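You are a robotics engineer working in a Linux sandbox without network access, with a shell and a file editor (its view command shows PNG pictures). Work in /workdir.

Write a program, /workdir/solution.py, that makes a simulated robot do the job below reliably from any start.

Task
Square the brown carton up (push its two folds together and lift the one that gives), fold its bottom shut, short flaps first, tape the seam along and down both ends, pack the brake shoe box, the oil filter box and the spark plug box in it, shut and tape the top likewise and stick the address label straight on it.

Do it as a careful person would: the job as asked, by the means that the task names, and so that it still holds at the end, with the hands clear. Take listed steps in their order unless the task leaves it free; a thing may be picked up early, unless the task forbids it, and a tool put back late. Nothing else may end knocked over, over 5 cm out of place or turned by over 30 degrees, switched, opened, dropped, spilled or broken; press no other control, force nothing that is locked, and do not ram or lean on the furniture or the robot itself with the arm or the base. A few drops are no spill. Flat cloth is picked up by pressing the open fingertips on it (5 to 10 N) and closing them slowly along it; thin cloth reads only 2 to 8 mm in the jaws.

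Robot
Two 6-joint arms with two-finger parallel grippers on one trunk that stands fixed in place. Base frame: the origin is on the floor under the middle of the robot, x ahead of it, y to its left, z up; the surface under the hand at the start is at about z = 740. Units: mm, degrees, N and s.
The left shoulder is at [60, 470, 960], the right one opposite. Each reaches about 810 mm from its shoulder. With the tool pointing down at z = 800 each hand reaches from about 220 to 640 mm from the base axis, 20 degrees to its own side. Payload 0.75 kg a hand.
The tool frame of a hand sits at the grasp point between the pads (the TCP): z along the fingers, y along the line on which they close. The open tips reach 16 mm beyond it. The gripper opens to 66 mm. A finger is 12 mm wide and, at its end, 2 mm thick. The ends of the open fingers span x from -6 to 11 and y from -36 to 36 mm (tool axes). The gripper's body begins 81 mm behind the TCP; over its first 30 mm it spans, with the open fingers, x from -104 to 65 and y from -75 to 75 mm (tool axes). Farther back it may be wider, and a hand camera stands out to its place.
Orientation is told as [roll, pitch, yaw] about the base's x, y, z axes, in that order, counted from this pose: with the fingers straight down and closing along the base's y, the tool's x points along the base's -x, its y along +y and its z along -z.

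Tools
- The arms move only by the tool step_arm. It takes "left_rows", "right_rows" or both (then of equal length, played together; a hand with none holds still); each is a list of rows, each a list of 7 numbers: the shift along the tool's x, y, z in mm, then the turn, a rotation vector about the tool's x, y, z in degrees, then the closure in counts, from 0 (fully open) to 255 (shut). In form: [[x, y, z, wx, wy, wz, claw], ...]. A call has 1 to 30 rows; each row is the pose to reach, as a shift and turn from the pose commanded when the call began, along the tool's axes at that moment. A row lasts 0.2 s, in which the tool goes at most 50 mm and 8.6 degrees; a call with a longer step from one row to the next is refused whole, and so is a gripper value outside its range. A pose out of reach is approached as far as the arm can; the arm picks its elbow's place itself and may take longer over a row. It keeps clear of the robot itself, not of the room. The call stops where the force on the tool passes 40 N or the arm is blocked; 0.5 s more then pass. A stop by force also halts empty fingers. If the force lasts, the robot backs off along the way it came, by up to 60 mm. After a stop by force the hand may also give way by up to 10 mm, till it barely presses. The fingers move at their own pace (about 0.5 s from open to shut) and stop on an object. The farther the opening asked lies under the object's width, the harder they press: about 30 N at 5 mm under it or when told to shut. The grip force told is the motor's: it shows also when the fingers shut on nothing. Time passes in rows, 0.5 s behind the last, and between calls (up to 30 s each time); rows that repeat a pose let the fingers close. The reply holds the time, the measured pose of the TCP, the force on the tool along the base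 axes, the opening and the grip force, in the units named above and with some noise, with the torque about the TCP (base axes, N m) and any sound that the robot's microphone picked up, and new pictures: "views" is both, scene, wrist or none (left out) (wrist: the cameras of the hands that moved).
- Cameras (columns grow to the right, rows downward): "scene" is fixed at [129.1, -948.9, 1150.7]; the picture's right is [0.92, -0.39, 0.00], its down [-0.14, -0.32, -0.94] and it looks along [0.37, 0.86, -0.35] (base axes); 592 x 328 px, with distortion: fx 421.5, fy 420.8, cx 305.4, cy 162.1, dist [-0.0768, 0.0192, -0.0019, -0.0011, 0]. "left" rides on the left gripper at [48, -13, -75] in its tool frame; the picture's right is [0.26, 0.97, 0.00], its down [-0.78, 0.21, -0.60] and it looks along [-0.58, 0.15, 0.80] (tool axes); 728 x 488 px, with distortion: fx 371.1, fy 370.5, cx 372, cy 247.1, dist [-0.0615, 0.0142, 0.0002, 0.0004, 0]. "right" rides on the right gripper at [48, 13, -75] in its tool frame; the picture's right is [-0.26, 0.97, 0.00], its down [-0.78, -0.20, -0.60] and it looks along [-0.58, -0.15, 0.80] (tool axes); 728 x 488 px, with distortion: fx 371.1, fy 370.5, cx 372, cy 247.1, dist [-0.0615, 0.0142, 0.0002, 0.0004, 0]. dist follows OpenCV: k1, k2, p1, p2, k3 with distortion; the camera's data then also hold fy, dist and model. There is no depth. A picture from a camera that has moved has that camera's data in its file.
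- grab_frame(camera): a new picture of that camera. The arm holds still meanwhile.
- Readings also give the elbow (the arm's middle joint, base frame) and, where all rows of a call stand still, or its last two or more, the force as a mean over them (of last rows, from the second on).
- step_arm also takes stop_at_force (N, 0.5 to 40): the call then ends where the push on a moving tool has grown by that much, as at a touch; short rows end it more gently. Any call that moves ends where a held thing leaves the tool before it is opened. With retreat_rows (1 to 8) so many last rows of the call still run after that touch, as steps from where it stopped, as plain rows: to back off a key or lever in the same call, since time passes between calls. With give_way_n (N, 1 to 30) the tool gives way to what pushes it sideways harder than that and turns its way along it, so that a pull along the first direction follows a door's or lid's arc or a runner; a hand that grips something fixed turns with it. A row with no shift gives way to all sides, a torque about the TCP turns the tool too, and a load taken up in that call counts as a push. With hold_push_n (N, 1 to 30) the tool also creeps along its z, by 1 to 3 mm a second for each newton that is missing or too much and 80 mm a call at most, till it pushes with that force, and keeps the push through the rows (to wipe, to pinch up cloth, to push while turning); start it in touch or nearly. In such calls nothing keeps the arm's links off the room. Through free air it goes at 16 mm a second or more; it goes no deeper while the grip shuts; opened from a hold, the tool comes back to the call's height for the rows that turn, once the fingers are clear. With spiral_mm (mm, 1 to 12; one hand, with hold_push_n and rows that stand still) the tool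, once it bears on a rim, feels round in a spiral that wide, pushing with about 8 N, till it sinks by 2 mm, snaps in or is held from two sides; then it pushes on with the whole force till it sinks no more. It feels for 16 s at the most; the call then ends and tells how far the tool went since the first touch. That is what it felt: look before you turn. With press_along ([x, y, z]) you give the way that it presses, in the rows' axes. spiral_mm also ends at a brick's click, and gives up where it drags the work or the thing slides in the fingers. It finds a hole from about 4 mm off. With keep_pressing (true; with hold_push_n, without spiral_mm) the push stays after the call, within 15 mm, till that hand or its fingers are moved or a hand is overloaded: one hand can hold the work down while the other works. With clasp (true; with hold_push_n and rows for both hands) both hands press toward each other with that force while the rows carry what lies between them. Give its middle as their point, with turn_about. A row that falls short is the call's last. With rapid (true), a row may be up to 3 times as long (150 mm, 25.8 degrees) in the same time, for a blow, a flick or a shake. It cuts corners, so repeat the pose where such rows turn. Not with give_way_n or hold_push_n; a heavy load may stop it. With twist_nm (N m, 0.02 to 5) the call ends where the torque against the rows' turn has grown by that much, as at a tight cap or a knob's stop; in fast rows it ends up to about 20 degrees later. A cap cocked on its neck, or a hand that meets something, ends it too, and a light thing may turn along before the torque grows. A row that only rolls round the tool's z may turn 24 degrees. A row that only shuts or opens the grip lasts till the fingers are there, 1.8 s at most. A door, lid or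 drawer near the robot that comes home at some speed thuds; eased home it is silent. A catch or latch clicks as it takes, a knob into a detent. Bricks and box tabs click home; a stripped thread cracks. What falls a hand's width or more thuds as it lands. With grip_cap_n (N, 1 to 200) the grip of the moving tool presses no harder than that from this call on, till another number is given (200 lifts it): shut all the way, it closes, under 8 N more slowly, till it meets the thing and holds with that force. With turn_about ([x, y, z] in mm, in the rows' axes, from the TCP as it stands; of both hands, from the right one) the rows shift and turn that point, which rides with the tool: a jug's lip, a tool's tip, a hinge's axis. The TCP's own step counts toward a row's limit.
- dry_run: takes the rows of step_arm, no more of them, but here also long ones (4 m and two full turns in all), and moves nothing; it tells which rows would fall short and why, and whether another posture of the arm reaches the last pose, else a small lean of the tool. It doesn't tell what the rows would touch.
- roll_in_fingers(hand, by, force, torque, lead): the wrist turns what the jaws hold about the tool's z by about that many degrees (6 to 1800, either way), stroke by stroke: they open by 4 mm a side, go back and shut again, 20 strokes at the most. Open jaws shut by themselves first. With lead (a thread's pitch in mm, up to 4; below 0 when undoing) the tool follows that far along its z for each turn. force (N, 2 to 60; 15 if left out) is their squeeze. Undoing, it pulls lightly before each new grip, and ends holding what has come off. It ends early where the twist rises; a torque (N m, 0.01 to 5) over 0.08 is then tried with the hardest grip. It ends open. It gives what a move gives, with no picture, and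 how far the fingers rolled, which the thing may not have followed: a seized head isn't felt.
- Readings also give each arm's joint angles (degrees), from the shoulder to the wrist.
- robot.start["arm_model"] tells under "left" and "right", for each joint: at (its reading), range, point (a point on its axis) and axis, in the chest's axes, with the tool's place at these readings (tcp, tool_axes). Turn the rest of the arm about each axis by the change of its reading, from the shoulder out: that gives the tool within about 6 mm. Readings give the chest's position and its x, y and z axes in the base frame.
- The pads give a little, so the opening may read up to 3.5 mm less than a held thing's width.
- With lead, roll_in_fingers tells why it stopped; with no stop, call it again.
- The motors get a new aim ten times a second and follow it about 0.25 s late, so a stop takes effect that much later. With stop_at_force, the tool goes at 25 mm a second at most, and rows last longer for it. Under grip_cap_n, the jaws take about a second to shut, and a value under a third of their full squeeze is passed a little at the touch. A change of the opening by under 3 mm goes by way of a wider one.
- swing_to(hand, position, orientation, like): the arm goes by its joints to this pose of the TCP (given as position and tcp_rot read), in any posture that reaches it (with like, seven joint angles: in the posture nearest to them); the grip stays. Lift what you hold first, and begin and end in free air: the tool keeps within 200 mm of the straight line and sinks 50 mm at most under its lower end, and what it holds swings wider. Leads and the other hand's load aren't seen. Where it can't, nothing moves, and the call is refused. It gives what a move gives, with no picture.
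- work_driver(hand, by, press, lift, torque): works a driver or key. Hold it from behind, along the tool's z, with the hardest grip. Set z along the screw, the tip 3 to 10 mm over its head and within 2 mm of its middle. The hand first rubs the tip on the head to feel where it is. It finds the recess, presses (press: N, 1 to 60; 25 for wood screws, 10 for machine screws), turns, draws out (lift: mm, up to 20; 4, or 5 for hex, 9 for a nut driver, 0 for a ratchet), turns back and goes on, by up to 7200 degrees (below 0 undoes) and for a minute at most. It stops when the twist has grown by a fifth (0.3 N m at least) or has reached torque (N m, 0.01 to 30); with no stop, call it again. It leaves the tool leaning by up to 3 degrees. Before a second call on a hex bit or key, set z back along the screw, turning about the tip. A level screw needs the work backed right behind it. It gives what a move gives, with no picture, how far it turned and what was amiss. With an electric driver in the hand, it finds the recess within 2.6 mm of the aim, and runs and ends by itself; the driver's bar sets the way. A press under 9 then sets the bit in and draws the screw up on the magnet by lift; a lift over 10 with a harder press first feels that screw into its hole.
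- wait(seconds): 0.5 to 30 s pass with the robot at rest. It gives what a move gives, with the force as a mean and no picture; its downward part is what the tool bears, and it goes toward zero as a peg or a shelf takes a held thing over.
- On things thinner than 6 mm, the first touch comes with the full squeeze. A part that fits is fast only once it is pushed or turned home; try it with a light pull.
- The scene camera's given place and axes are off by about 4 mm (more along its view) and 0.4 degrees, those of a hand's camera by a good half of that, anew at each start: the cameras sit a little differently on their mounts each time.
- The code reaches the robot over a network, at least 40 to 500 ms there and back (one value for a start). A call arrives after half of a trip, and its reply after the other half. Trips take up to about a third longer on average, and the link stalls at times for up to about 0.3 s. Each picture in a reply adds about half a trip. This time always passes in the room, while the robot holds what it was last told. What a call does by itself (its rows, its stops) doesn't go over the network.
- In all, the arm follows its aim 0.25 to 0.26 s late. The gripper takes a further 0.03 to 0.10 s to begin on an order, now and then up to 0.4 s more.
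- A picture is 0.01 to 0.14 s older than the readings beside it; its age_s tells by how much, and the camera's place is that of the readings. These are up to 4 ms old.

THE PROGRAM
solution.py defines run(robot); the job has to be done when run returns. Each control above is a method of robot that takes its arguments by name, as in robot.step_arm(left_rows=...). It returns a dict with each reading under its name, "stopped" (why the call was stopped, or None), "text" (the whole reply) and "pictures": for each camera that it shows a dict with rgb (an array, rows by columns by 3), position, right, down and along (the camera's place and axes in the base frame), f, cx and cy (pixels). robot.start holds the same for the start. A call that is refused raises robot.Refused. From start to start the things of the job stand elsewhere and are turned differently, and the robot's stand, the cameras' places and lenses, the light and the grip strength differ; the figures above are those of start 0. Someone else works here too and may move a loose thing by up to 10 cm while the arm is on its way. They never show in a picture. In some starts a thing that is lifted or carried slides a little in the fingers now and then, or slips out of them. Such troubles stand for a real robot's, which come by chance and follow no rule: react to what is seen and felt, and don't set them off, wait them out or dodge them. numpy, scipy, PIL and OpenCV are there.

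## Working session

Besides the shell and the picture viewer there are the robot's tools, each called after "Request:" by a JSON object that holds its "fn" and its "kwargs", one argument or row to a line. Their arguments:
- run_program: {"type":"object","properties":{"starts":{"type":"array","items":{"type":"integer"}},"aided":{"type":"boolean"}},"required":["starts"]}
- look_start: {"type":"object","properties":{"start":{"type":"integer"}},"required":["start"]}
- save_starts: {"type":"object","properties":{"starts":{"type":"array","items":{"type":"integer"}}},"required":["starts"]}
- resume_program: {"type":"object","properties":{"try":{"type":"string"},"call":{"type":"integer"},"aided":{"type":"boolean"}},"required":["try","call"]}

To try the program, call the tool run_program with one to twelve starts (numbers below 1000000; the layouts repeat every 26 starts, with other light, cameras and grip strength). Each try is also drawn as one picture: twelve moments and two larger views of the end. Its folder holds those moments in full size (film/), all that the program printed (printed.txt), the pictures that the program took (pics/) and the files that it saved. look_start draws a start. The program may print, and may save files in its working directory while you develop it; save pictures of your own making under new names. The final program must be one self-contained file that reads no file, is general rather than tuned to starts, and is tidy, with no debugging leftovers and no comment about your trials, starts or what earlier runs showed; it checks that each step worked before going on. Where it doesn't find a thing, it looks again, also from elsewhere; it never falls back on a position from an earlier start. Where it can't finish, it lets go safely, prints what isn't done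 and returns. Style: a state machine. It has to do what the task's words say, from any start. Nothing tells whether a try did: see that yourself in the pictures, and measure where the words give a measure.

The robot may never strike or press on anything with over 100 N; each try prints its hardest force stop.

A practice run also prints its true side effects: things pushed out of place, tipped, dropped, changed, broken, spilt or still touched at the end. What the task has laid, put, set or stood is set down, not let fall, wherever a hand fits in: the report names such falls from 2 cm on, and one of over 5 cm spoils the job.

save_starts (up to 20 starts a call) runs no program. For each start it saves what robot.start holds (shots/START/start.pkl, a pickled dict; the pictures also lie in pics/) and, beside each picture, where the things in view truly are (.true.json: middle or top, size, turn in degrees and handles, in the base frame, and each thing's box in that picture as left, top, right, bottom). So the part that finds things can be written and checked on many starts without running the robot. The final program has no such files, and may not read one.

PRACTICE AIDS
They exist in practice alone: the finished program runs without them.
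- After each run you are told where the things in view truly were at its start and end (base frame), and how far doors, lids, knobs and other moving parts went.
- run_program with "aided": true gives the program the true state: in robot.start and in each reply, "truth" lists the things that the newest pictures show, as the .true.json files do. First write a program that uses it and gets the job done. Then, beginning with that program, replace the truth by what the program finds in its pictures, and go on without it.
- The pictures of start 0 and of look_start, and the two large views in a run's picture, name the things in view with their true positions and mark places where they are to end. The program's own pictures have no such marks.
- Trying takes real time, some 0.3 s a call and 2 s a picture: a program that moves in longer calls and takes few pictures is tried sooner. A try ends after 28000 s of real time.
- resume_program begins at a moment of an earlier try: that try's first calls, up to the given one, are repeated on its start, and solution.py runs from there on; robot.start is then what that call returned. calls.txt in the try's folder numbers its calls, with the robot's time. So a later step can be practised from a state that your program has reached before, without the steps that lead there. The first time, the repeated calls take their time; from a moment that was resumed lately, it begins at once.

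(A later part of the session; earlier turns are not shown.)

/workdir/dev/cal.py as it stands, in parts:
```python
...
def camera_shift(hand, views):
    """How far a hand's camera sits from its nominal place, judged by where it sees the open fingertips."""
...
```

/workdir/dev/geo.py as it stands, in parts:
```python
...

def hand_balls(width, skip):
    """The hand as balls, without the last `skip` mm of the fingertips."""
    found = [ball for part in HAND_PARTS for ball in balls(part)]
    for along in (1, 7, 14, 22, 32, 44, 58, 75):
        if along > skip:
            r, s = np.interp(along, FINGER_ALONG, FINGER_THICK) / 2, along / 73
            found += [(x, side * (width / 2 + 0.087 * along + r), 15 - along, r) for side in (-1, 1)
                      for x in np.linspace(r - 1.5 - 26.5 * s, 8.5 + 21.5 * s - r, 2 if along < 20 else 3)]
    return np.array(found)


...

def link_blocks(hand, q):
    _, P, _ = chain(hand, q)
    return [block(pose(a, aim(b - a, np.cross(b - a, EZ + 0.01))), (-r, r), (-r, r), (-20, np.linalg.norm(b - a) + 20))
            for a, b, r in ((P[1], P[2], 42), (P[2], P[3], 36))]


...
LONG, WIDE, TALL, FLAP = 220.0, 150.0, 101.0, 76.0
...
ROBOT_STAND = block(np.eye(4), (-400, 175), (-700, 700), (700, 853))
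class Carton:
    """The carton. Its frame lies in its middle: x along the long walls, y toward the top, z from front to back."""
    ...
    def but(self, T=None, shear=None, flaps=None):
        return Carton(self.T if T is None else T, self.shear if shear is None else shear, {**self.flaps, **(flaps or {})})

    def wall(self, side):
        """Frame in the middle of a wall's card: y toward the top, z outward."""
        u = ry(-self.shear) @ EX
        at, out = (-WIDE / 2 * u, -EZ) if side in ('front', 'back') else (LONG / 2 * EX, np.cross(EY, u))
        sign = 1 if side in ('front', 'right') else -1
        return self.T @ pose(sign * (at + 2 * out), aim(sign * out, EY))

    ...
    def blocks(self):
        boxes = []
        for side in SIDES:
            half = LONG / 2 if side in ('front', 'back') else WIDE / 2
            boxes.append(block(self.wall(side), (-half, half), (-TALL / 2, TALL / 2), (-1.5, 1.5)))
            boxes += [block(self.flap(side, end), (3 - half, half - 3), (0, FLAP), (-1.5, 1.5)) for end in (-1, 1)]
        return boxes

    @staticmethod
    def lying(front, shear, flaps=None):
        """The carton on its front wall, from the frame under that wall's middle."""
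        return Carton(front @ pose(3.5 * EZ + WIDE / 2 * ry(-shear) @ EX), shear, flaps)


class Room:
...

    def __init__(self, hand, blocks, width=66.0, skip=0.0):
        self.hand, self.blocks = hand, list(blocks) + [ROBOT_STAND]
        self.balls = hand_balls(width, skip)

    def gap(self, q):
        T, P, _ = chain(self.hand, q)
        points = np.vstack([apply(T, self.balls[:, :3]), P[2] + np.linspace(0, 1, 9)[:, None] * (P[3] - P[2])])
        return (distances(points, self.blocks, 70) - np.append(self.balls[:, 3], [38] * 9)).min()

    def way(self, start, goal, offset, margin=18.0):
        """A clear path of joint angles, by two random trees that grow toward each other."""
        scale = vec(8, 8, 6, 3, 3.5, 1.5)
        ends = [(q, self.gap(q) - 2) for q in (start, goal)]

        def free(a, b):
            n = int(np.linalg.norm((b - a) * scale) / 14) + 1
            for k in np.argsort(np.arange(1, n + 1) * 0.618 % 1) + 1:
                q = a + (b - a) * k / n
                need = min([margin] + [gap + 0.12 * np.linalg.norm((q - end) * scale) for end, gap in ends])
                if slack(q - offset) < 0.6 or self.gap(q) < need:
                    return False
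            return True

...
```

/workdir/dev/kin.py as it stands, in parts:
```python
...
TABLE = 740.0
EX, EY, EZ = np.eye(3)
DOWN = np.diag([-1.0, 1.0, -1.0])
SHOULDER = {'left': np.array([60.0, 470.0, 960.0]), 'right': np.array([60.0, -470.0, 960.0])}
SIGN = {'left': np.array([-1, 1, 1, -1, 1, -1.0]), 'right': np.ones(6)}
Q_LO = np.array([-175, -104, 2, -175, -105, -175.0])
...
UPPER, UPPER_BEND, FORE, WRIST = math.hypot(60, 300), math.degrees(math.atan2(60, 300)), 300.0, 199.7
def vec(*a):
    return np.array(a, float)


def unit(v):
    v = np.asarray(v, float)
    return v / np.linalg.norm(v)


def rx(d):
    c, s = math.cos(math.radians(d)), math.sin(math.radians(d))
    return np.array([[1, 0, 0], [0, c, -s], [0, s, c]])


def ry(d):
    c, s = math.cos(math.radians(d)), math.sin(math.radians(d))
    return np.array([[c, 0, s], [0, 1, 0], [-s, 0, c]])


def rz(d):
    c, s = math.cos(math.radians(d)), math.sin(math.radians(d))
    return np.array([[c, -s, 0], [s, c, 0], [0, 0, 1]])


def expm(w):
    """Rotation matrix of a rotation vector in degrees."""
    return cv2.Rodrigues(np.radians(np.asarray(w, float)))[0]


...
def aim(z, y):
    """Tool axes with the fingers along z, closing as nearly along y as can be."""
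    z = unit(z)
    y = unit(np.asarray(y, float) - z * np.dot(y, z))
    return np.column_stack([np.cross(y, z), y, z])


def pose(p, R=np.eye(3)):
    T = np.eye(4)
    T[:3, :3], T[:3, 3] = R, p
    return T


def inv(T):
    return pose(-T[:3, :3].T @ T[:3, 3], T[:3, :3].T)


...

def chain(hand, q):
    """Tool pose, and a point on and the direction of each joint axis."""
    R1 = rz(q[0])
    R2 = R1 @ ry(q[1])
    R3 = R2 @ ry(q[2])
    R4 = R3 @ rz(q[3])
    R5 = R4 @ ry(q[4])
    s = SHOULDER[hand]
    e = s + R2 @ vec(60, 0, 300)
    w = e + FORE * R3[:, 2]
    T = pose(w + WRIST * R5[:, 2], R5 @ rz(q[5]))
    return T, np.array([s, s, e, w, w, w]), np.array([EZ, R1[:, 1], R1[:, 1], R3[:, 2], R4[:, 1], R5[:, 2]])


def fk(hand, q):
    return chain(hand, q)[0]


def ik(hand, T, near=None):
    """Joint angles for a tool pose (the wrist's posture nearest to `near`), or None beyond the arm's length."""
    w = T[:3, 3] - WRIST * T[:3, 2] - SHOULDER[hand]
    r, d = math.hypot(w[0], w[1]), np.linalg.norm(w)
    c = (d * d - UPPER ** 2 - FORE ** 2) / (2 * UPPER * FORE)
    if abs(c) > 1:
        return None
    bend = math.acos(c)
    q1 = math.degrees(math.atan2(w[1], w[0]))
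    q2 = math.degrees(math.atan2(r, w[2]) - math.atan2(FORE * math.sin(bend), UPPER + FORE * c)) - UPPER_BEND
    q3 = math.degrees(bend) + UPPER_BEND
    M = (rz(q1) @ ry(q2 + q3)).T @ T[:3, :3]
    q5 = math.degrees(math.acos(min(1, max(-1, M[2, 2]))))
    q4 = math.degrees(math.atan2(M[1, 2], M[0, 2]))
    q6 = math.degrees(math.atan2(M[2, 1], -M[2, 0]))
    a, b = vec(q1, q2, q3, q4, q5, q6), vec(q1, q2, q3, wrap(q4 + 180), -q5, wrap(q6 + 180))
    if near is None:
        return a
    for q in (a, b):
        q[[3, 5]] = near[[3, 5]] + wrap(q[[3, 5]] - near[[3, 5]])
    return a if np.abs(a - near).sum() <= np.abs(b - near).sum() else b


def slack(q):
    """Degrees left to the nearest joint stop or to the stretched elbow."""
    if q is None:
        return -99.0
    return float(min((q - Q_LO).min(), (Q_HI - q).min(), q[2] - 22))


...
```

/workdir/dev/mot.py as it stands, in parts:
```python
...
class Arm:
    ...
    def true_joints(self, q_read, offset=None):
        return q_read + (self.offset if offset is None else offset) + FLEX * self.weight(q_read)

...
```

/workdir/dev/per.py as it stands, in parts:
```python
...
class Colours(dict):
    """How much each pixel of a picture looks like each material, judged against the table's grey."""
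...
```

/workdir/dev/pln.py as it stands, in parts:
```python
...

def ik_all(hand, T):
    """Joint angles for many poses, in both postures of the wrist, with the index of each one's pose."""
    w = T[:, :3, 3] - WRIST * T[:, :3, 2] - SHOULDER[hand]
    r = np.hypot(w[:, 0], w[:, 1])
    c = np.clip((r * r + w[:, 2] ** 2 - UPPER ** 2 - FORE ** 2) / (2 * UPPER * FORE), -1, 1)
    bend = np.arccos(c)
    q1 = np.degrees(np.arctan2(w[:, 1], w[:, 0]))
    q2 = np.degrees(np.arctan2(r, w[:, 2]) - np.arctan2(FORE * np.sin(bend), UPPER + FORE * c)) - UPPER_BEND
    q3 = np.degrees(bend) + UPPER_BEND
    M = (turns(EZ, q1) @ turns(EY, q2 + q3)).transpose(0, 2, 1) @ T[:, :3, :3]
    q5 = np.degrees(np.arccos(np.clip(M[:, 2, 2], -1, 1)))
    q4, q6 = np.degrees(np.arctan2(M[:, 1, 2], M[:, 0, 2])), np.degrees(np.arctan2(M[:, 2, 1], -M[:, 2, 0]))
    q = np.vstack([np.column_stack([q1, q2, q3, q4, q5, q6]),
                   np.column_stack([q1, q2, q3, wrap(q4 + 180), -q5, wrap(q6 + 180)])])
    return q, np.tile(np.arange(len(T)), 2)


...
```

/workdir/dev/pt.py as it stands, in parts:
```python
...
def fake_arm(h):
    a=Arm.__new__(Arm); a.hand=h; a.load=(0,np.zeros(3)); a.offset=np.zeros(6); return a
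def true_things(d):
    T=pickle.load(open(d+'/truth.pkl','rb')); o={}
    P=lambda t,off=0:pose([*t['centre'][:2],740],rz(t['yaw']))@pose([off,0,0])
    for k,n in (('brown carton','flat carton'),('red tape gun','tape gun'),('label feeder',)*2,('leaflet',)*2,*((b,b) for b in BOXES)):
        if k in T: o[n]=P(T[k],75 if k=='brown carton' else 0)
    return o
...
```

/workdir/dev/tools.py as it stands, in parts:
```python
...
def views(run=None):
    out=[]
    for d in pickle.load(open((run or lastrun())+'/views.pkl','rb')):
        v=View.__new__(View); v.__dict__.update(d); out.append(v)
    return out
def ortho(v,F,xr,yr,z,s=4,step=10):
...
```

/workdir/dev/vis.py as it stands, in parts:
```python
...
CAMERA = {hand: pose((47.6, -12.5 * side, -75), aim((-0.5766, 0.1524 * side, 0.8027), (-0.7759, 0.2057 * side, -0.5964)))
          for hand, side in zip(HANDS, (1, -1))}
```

View /workdir/view/a.png

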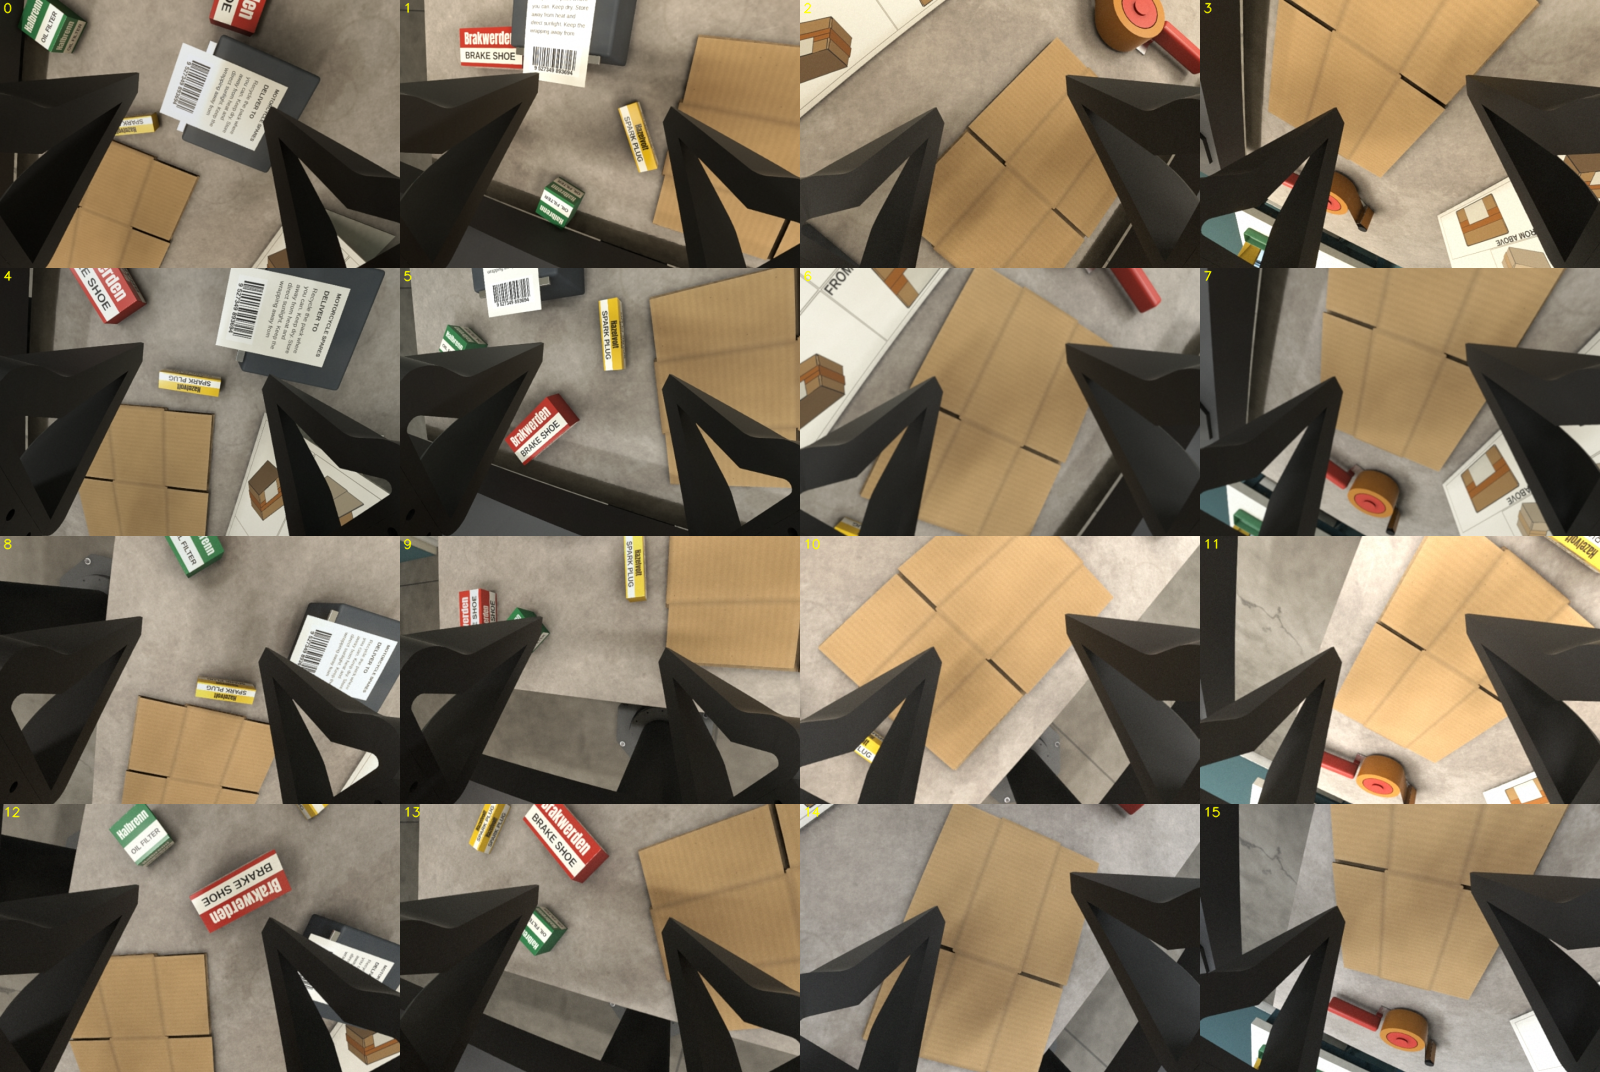

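```bash
mkdir -p /workdir/fin && cd /workdir/fin && for f in kin vis geo pln mot per obj cal; do cp ../dev/$f.py .; done
python3 - <<'E'
import re
def sub(f,*pairs):
    s=open(f).read()
    for a,b in pairs:
        assert a in s,(f,a); s=s.replace(a,b)
    open(f,'w').write(s)
sub('kin.py',
 ("SHOULDER = {'left': np.array([60.0, 470.0, 960.0]), 'right': np.array([60.0, -470.0, 960.0])}\n",""),
 ("def chain(hand, q):\n","SHOULDER = {'left': pose((60, 470, 960)), 'right': pose((60, -470, 960))}\n\n\ndef chain(shoulder, q):\n"),
 ("R1 = rz(q[0])","R1 = shoulder[:3, :3] @ rz(q[0])"),("s = SHOULDER[hand]","s = shoulder[:3, 3]"),
 ("np.array([EZ, R1[:, 1]","np.array([R1[:, 2], R1[:, 1]"),
 ("def fk(hand, q):\n    return chain(hand, q)[0]","def fk(shoulder, q):\n    return chain(shoulder, q)[0]"),
 ("def ik(hand, T","def ik(shoulder, T"),
 ("    w = T[:3, 3] - WRIST * T[:3, 2] - SHOULDER[hand]\n","    T = inv(shoulder) @ T\n    w = T[:3, 3] - WRIST * T[:3, 2]\n"),
 ("""    z = unit(z)
    y = unit(np.asarray(y, float) - z * np.dot(y, z))
    return np.column_stack([np.cross(y, z), y, z])""","""    z = unit(z)
    y = unit(np.asarray(y, float) - z * np.dot(y, z))
    return np.array([cross(y, z), y, z]).T"""),
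 ("def rx(d):","def cross(a, b):\n    return vec(a[1] * b[2] - a[2] * b[1], a[2] * b[0] - a[0] * b[2], a[0] * b[1] - a[1] * b[0])\n\n\ndef rx(d):"),
 ("def chain(","def chain("),
 ("SHOULDER = {'left': pose","def heading(v):\n    return math.degrees(math.atan2(v[1], v[0]))\n\n\nSHOULDER = {'left': pose"),
)
sub('geo.py',("def link_blocks(hand, q):\n    _, P, _ = chain(hand, q)","def link_blocks(shoulder, q):\n    _, P, _ = chain(shoulder, q)"),
 ("np.cross(b - a, EZ + 0.01)","cross(b - a, EZ + 0.01)"),("np.cross(EY, u)","cross(EY, u)"),
 ("def __init__(self, hand, blocks, width=66.0, skip=0.0):\n        self.hand, self.blocks = hand, list(blocks) + [ROBOT_STAND]\n        self.balls = hand_balls(width, skip)",
  "def __init__(self, arm, blocks, width, held=()):\n        self.arm, self.blocks = arm, list(blocks) + [ROBOT_STAND]\n        self.balls = np.array([*hand_balls(width, 0), *held])"),
 ("chain(self.hand, q)","chain(self.arm.shoulder, q)"),("def way(self, start, goal, offset, margin","def way(self, start, goal, margin"),("slack(q - offset)","slack(q - self.arm.offset)"),
 ("def hand_balls(","@functools.lru_cache(200)\ndef hand_balls("),
 ("""    @staticmethod
    def lying(front, shear, flaps=None):
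        \"\"\"The carton on its front wall, from the frame under that wall's middle.\"\"\"
        return Carton(front @ pose(3.5 * EZ + WIDE / 2 * ry(-shear) @ EX), shear, flaps)
""","""    def lowest(self):
        return min(T[2, 3] - np.abs(T[2, :3]) @ half for T, half in self.blocks())

    def over_table(self, gap=0.0):
        return self.but(T=pose((TABLE + gap - self.lowest()) * EZ) @ self.T)

    def moved(self, x, y, yaw):
        \"\"\"The carton with its middle at (x, y) and its long walls heading `yaw`.\"\"\"
        return self.but(T=pose((x, y, self.T[2, 3]), rz(yaw - self.yaw) @ self.T[:3, :3]))

    @property
    def yaw(self):
        return heading(self.T[:3, 0])
"""))
sub('pln.py',("def ik_all(hand, T):","def ik_all(shoulder, T):"),("    w = T[:, :3, 3] - WRIST * T[:, :3, 2] - SHOULDER[hand]\n","    T = inv(shoulder) @ T\n    w = T[:, :3, 3] - WRIST * T[:, :3, 2]\n"))
E
cat > /tmp/m.py <<'E'
exec(open('/workdir/dev/pt.py').read())
C=pickle.load(open('/tmp/cal.pkl','rb')); ims=[]
for s in (5,6):
    d=glob.glob(f'/workdir/runs/051_*start{s}')[0]; V=views(d); U=true_things(d); x,e,th=C[d]
    for v in V[:12]:
        h=v.camera; c=x[12*(h=='right'):][:12]; v.colours=Colours(v.rgb)
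    for v in V[:12]:
        h=v.camera; c=x[12*(h=='right'):][:12]
        v.T=fk(h,fake_arm(h).true_joints(v.q_read)+c[:6])@pose(camera_shift(h,[u for u in V if u.camera==h]))@CAMERA[h]@pose(c[6:9],expm(c[9:]))
    if s==5: ims+=[ortho(V[i],U['label feeder'],(-90,90),(-110,80),75,2.6) for i in (3,2)]
    else: ims+=[ortho(V[i],U['tape gun'],(-170,170),(-100,90),44,2.6) for i in (11,)]
cv2.imwrite('/workdir/view/a.png',np.hstack(ims))
E
python3 /tmp/m.py
```

```text
(no output)
```

View /workdir/view/a.png

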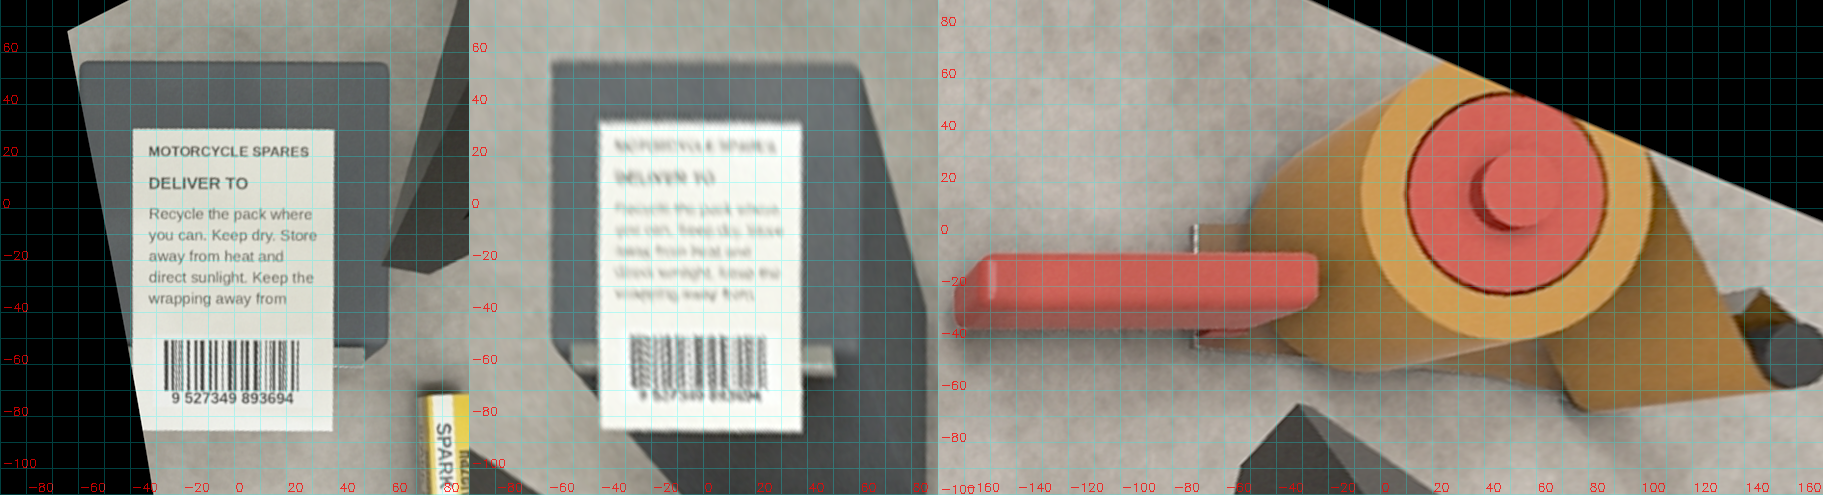

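```bash
cd /workdir/runs; for r in 037 040 043 044 045 047 049; do echo "#### $r"; sed -n '/^def exp(b)/,$p' $r*/solution.py | cut -c1-260; done; for r in 044 045; do grep -v '^ *K \|^ *[a-z][A-Z]=' $r*/out.txt | cut -c1-170; done
```

```text
#### 037
def exp(b):
    K = b.K; H = b.v['H']
    X = K.T[:3, 0]; top = K.T[2, 3] + 52.3
    def at(x, z, lean): return pose([0, 0, DZ['right']]) @ gunpose(vec(*(K.T[:3, 3] + x * X)[:2], top + z), X, lean) @ H
    def rep(t): b.show(t, ['right']); b.look(); return gunhold(b, look=False)
    b.move(right=[at(35, 50, 40), at(35, 50, 56)], speed=10, turn=3); b.settle('right'); H = rep('before'); b.v['H'] = H
    for x, z in ((35, 16), (35, 10), (35, 2), (50, 2), (65, 2), (80, 2), (95, 2)):
        b.move(right=at(x, z, 56), speed=4); rep(f'{x} {z}')
#### 040
def exp(b):
    K = b.carton(); H = b.v['H']
    X = K.T[:3, 0]; top = K.T[2, 3] + 52.3; c = K.T[:3, 3]; N = np.cross(EZ, X)
    def at(x, z, lean): return pose([0, 0, DZ['right']]) @ gunpose(vec(*(K.T[:3, 3] + x * X)[:2], top + z), X, lean) @ H
    s = np.sign(b.right.goal[:3, 0] @ N); print('side', s)
    b.move(right=pose(s * 130 * N) @ at(150, -60, 50), speed=10, turn=3); b.look('right')
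    b.move(left=b.left.goal @ pose([0, 0, -50]), press=dict(left=0 * EX), speed=8); b.wait(3); b.look(); b.carton(); b.look('right')
#### 043
def exp(b):
    b.look(); K = b.carton(); H = gunhold(b, look=False); b.v['H'] = H
    X = K.T[:3, 0]; top = K.T[2, 3] + 52.3; c = K.T[:3, 3]; N = np.cross(EZ, X)
    def at(x, z, lean): return pose([0, 0, DZ['right']]) @ gunpose(vec(*(c + x * X)[:2], top + z), X, lean) @ H
    def rep(t): b.show(t); b.look(); b.carton(); return gunhold(b, look=False)
    P = put_tip(b, 'left', c - 112.5 * X + 25 * EZ, -X, 0, toward=X - EZ)
    b.move(right=[pose([0, 0, 40]) @ b.right.goal, at(150, 70, 50), at(45, 40, 58)], speed=12); b.settle('right'); H = rep('before'); b.v['H'] = H
    b.right.point = apply(inv(H), ROLLER)
    b.move(right=at(45, 25, 58), speed=6); b.settle('right'); H = rep('before'); b.v['H'] = H
    b.move(right=at(45, 2, 58), speed=4); rep('touch')
    b.move(right=at(100, 2, 58), speed=4); rep('100')
    b.move(right=[at(113, 2, 60), at(119, -3, 62)], press=dict(left=3 * X), speed=2); rep('edge')
    for z in (-12, -30, -48):
        b.move(right=at(121, z, 62), press=dict(left=5 * X), speed=3); rep(f'{z}')
    b.move(right=at(128, -48, 62), press=dict(left=0 * X), speed=3); rep('eased')
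    lift_tip(b, 'left', P)
    peek(b, c + 112 * X + 25 * EZ, X * .5 - N + .4 * EZ, more=gunblocks(b))
#### 044
def exp(b):
    def rep(t):
        b.show(t); b.look(); b.carton(); b.v['H'] = gunhold(b, look=False); b.right.point = apply(inv(b.v['H']), ROLLER)
    b.v['H'] = gunhold(b); K = b.carton(); X = K.T[:3, 0]; N = np.cross(EZ, X)
    def at(x, z, lean): return gunpose(b.K.T[:3, 3] + x * X + (52.3 + z) * EZ, X, lean) @ b.v['H']
    b.right.point = apply(inv(b.v['H']), ROLLER)
    b.move(right=at(84, 13, 64), press=dict(right=-6 * EZ), speed=4); rep('start')
    b.move(right=at(108, 13, 64), speed=4); rep('108')
    for a in (20, 45, 70, 90):
        n = math.sin(math.radians(a)) * X + math.cos(math.radians(a)) * EZ
        b.move(right=at(113 + 12.5 * n @ X, 12.5 * n[2] - a / 30, 64), press=dict(right=-6 * n, left=(6 * n @ X + 0) * X), speed=3); rep(f'a{a}')
    for z in (-12, -30, -48):
        b.move(right=at(125, z, 64), speed=3); rep(f'{z}')
    b.move(press=dict(left=0 * X, right=0 * X), speed=3); rep('eased')
    b.move(left=pose(-25 * X) @ b.left.goal, speed=8); c = b.K.T[:3, 3]
    peek(b, c + 112 * X + 25 * EZ, X * .7 - N + .2 * EZ, more=gunblocks(b))
#### 045
def exp(b):
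    def rep(t):
        b.show(t, ['right']); b.look(); b.carton(); b.v['H'] = gunhold(b, look=False); b.right.point = apply(inv(b.v['H']), ROLLER)
    b.v['H'] = gunhold(b); K = b.carton(); X = K.T[:3, 0]; N = np.cross(EZ, X)
    def at(x, z, lean): return gunpose(b.K.T[:3, 3] + x * X + (52.3 + z) * EZ, X, lean) @ b.v['H']
    b.move(press=dict(left=3 * X, right=-3 * X))
    for lean in (54, 46, 40, 34, 26):
        off = max(12, -26.6 * math.sin(math.radians(lean - 90 + 19.8)))
        b.move(right=at(113 + off, -50, lean), speed=4, turn=2); rep(f'lean {lean}')
    b.move(press=dict(left=0 * X, right=0 * X), speed=3); rep('eased')
    b.move(right=at(160, -50, 26), speed=4); rep('off')
    b.move(right=at(200, 80, 26), speed=8); rep('up')
    b.move(left=pose(-25 * X) @ b.left.goal, speed=8); c = b.K.T[:3, 3]
    peek(b, c + 112 * X + 25 * EZ, X * 1.2 - N + .2 * EZ, more=gunblocks(b), spread=25)
#### 047
def exp(b):
    b.look(); K = b.carton(); W = b.things(); P = {}; Q = {}; F = {}; end = 1
    A = (0, -15, -35, -55, -75)
    for h, side, x in (('left', 'back', -25), ('right', 'front', 25)):
        dz = vec(0, 0, DZ[h]); F[h] = [0 * EX]; x = x * (K.flap(side, end)[:3, 0] @ K.T[:3, 0])
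        def pt(a, off): return apply(K.flap(side, end, a), (x, 58, -1.5 - off)) + dz
        tw = -EZ + K.T[:3, 0] * (0.9 if h == 'left' else -0.9)
        def Ka(a): return K.but(flaps={('front', end): a, ('back', end): a})
        keys = [pointing(pt(0, 20), W + K.blocks(), tw, 35, touch=False)]
        for a in A:
            keys.append(pointing(pt(a, 3), W + without(Ka(a), side, end), tw, 35)); F[h].append(K.flap(side, end, a)[:3, 2] * (4.5 if a else 0))
        cost, P[h], Q[h] = choose(b.arm[h], keys); print(h, cost)
    for h in HANDS: assert b.travel(h, P[h][0], W + K.blocks(), q=Q[h], grip=SHUT)
    b.settle(*HANDS)
    for i, j in ((1, 3), (3, 4), (4, 6)):
        b.move(**{h: P[h][i:j] for h in HANDS}, press={h: F[h][i:j] for h in HANDS}, speed=6, turn=4); b.show(f'spread {j}'); b.look()
        if not DRY and b.now['front top flap']['now'] > -8 and j == 4: break
    b.move(**{h: pose([0, 0, 100]) @ P[h][1] for h in HANDS}, press={h: 0 * EX for h in HANDS}, speed=8); b.look(); K = b.carton()
    L = b.truth['address label']; c = vec(*L['centre']); d = EX
    def at(x, z, t=25): return tip(c + (x - 57) * d + z * EZ, d * math.cos(math.radians(t)) - EZ * math.sin(math.radians(t)), EZ, (3.5, 0, 15))
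    T = at(-15, 0)
    if slack(ik('left', T)) < 5: print('other roll')
    assert b.travel('left', T, W + K.blocks(), grip=opening(26)); b.settle('left'); b.look('left')
    peek(b, c - 30 * d + 30 * EZ, -EY + 0.8 * EZ, 'right', dist=(260, 330, 400))
    b.move(left=at(18, 0), speed=5); b.settle('left'); b.grasp(left=SHUT); b.show('pinched', ['left']); b.look('right')
    for x, z in ((18, 20), (22, 50), (22, 100), (0, 150)):
        b.move(left=at(x, z), speed=5); b.show(f'up {z}', ['left']); b.look('right'); print(b.now.get('address label'))
    b.look('left'); b.look()
#### 049
def exp(b):
    b.look(); K = b.carton(); W = b.things()
    L = b.truth['address label']; c = vec(*L['centre']); d = EX
    def at(x, z, t=25): return tip(c + (x - 57) * d + z * EZ, d * math.cos(math.radians(t)) - EZ * math.sin(math.radians(t)), EZ, (3.5, 0, 15))
    d = K.T[:3, 0]; c = K.T[:3, 3] + 52.5 * EZ - 35 * np.cross(EZ, d)
    A = b.left.goal; B = at(16, 75)
    assert b.travel('left', at(16, 100), W + K.blocks()); b.move(left=B); b.settle('left')
    def rep(t): b.show(t); b.look('right'); print(b.now.get('address label'))
    peek(b, c + 10 * EZ, -EX + 0.5 * EZ - 0.6 * EY, 'right', dist=(200, 260)); print(c)
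    for z in (55, 35, 20, 6):
        b.move(left=at(16, z), speed=5); rep(f'z {z}')
    b.grasp(left=opening(12)); rep('open')
    for x in (5, -10, -40):
        b.move(left=at(x, 8 + (16 - x) / 4), speed=4); rep(f'x {x}')
    b.wait(3); rep('waited'); b.look()
     gun beta 81 play 6.5 tcp [-100.7  -12.7   33.5] roller in K [ 83.4 -66.3   3.1]
#201 start t=339 | l [512 -1 903] e[-3.8 -2.3 4.2] [-0.4 -0.2 -0.2] F[ 3 -2 -1] w0.0 | r [ 277 -345 1073] e[ 2.1 -0.6 1.1] [ 0.4 -0.3 -0.5] F[-3 -1 -1] w22.8
     gun beta 81 play 6.5 tcp [-101.5  -11.3   34.1] roller in K [ 82.1 -66.4   2.6]
TXT heard: rip
#203 108 t=341 | l [512 -1 903] e[-3.7 -2.2 4.4] [-0.4 -0.2 -0.2] F[ 3 -3 -2] w0.0 | r [ 263 -365 1073] e[ 1.1 -0.5 0.2] [ 0.2 0.1 -0.3] F[4 0 4] w22.8
     gun beta 81 play 6.3 tcp [-101.7  -11.8   33.5] roller in K [107.5 -65.3   3. ]
#205 a20 t=343 | l [510 -3 903] e[-5.9 -4.6 4.1] [-0.6 -0 -0.3] F[ 5 -2 -1] w0.0 | r [ 253 -373 1064] e[-2 -1.1 -6.9] [-0.8 1 0.1] F[2 1 0] w22.1
     gun beta 81 play -2.5 tcp [-103.8  -13.6   33. ] roller in K [140.8 -23.7  -0.3]
#207 a45 t=345 | l [504 -8 903] e[-12.1 -9 4.1] [-0.4 0.3 -1.1] F[-7 6 -1] w0.0 | r [ 248 -380 1062] e[-0.7 -0.6 -4.5] [-0.2 1.2 0.3] F[-1 -1 -1] w22.4
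     gun beta 80 play -5.0 tcp [-104.1  -15.    33.4] roller in K [125.2 -44.3  -3.4]
#209 a70 t=347 | l [503 -9 903] e[-13 -10.5 4.4] [-0.3 0.1 -1.3] F[-4 7 -1] w0.0 | r [ 244 -386 1058] e[ 0.9 0.9 -2.6] [0.3 0.6 0.2] F[-1 -1 -2] w22.8
     gun beta 81 play -6.4 tcp [-104.6  -15.3   32.9] roller in K [124.9 -46.6  -5.4]
TXT heard: rip
#211 a90 t=349 | l [503 -9 903] e[-12.8 -10.5 4.5] [-0.3 0.1 -1.2] F[-5 8 -0] w0.0 | r [ 242 -388 1052] e[ 0.4 1.1 -3 ] [0.2 0.6 0.5] F[-1 -2 -1] w22.8
     gun beta 80 play -6.5 tcp [-104.2  -16.3   33.4] roller in K [124.7 -46.7  -4.6]
#213 -12 t=351 | l [503 -9 903] e[-12.3 -10.5 4.5] [-0.3 -0 -1.1] F[ 0 4 -1] w0.0 | r [ 242 -389 1044] e[-0.4 0.9 -1.2] [0.3 0.4 0.4] F[-2 -4 0] w22.8
     gun beta 81 play -6.7 tcp [-104.3  -15.4   33. ] roller in K [125.6 -38.   -7.5]
TXT heard: rip
#215 -30 t=353 | l [504 -9 904] e[-12 -10.4 4.7] [-0.3 -0 -1.1] F[ 1 4 -2] w0.0 | r [ 242 -388 1027] e[-0.9 1.1 -1.4] [0.1 0.6 0.9] F[-2 -4 -0] w22.8
     gun beta 80 play -6.6 tcp [-104.3  -15.8   33.1] roller in K [125.2 -21.   -8.1]
TXT heard: rip
#217 -48 t=356 | l [504 -9 904] e[-11.8 -10.3 4.9] [-0.3 -0 -1.1] F[ 1 3 -1] w0.0 | r [ 243 -388 1009] e[ 0.2 1.4 -1.1] [-0 0.6 0.8] F[-4 -6 1] w22.8
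     gun beta 81 play -6.5 tcp [-103.4  -16.4   33.2] roller in K [124.8  -4.2  -7.5]
#219 eased t=358 | l [512 -1 905] e[-4 -2 5.9] [-0.5 0.2 -0.3] F[-6 3 0] w0.0 | r [ 243 -388 1008] e[-0.4 1.5 -2.2] [0.1 0.5 0.9] F[-1 -1 -1] w22.8
     gun beta 81 play -5.9 tcp [-104.6  -15.7   32.6] roller in K [123.   -4.3  -8.5]
peek 1.1114603791639954
     gun beta 81 play -6.5 tcp [-103.4  -16.4   33.2] roller in K [124.8  -4.2  -7.5]
#221 lean 54 t=361 | r [ 265 -370 1039] e[ 0.9 -0.4 0.3] [0.4 0.2 0 ] F[-1 -2 -8] w22.8
     gun beta 81 play -6.5 tcp [-103.7  -14.9   33.4] roller in K [126.   -1.5  -1.9]
#223 lean 46 t=364 | r [ 282 -347 1062] e[ 0.6 -0.2 -1.5] [-0.1 0.1 -0.2] F[-5 -3 -8] w22.8
     gun beta 81 play -6.7 tcp [-104.3  -14.8   32.9] roller in K [124.9   1.2   0.4]
TXT heard: snap
#225 lean 40 t=367 | r [ 292 -331 1080] e[ 0.5 -0.1 0.4] [-0 -0.4 -0.4] F[-7 -3 -8] w22.8
     gun beta 81 play -6.5 tcp [-104.5  -13.5   32.8] roller in K [125.3  -2.4   3.1]
#227 lean 34 t=369 | r [ 305 -314 1094] e[ 1.1 -1.7 0.9] [ 0.2 -0.6 -0.5] F[-4 -3 -8] w22.8
     gun beta 80 play -7.2 tcp [-104.5  -13.8   33.3] roller in K [129.7  -3.1   3.5]
#229 lean 26 t=372 | r [ 324 -290 1106] e[ 1.4 -1.6 0.2] [-0.2 -0.9 -0.3] F[ -7 -4 -10] w22.8
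     gun beta 81 play -6.5 tcp [-103.8  -13.9   32.8] roller in K [130.4  -4.5   1.2]
#231 eased t=374 | r [ 324 -290 1107] e[ 1.5 -1.2 0.9] [-0.3 -0.7 -0.4] F[-4 -1 -7] w22.8
     gun beta 81 play -6.7 tcp [-104.1  -13.9   32.6] roller in K [132.5  -4.5   1.1]
#233 off t=376 | r [ 309 -307 1105] e[0.4 1.4 0.6] [ 0.2 -0.3 0 ] F[ 5 3 -1] w22.8
     gun beta 81 play -6.8 tcp [-103.7  -14.2   33.6] roller in K [156.9  -2.4  -0.3]
#235 up t=381 | r [ 287 -343 1235] e[ 0.3 -0.5 2.2] [ 0.3 -0.2 -1 ] F[ -4 1 -10] w22.8
     gun beta 81 play -6.6 tcp [-103.7  -15.6   32.7] roller in K [ 195.6 -134.6   -0.6]
peek 4.1807624529484375
```

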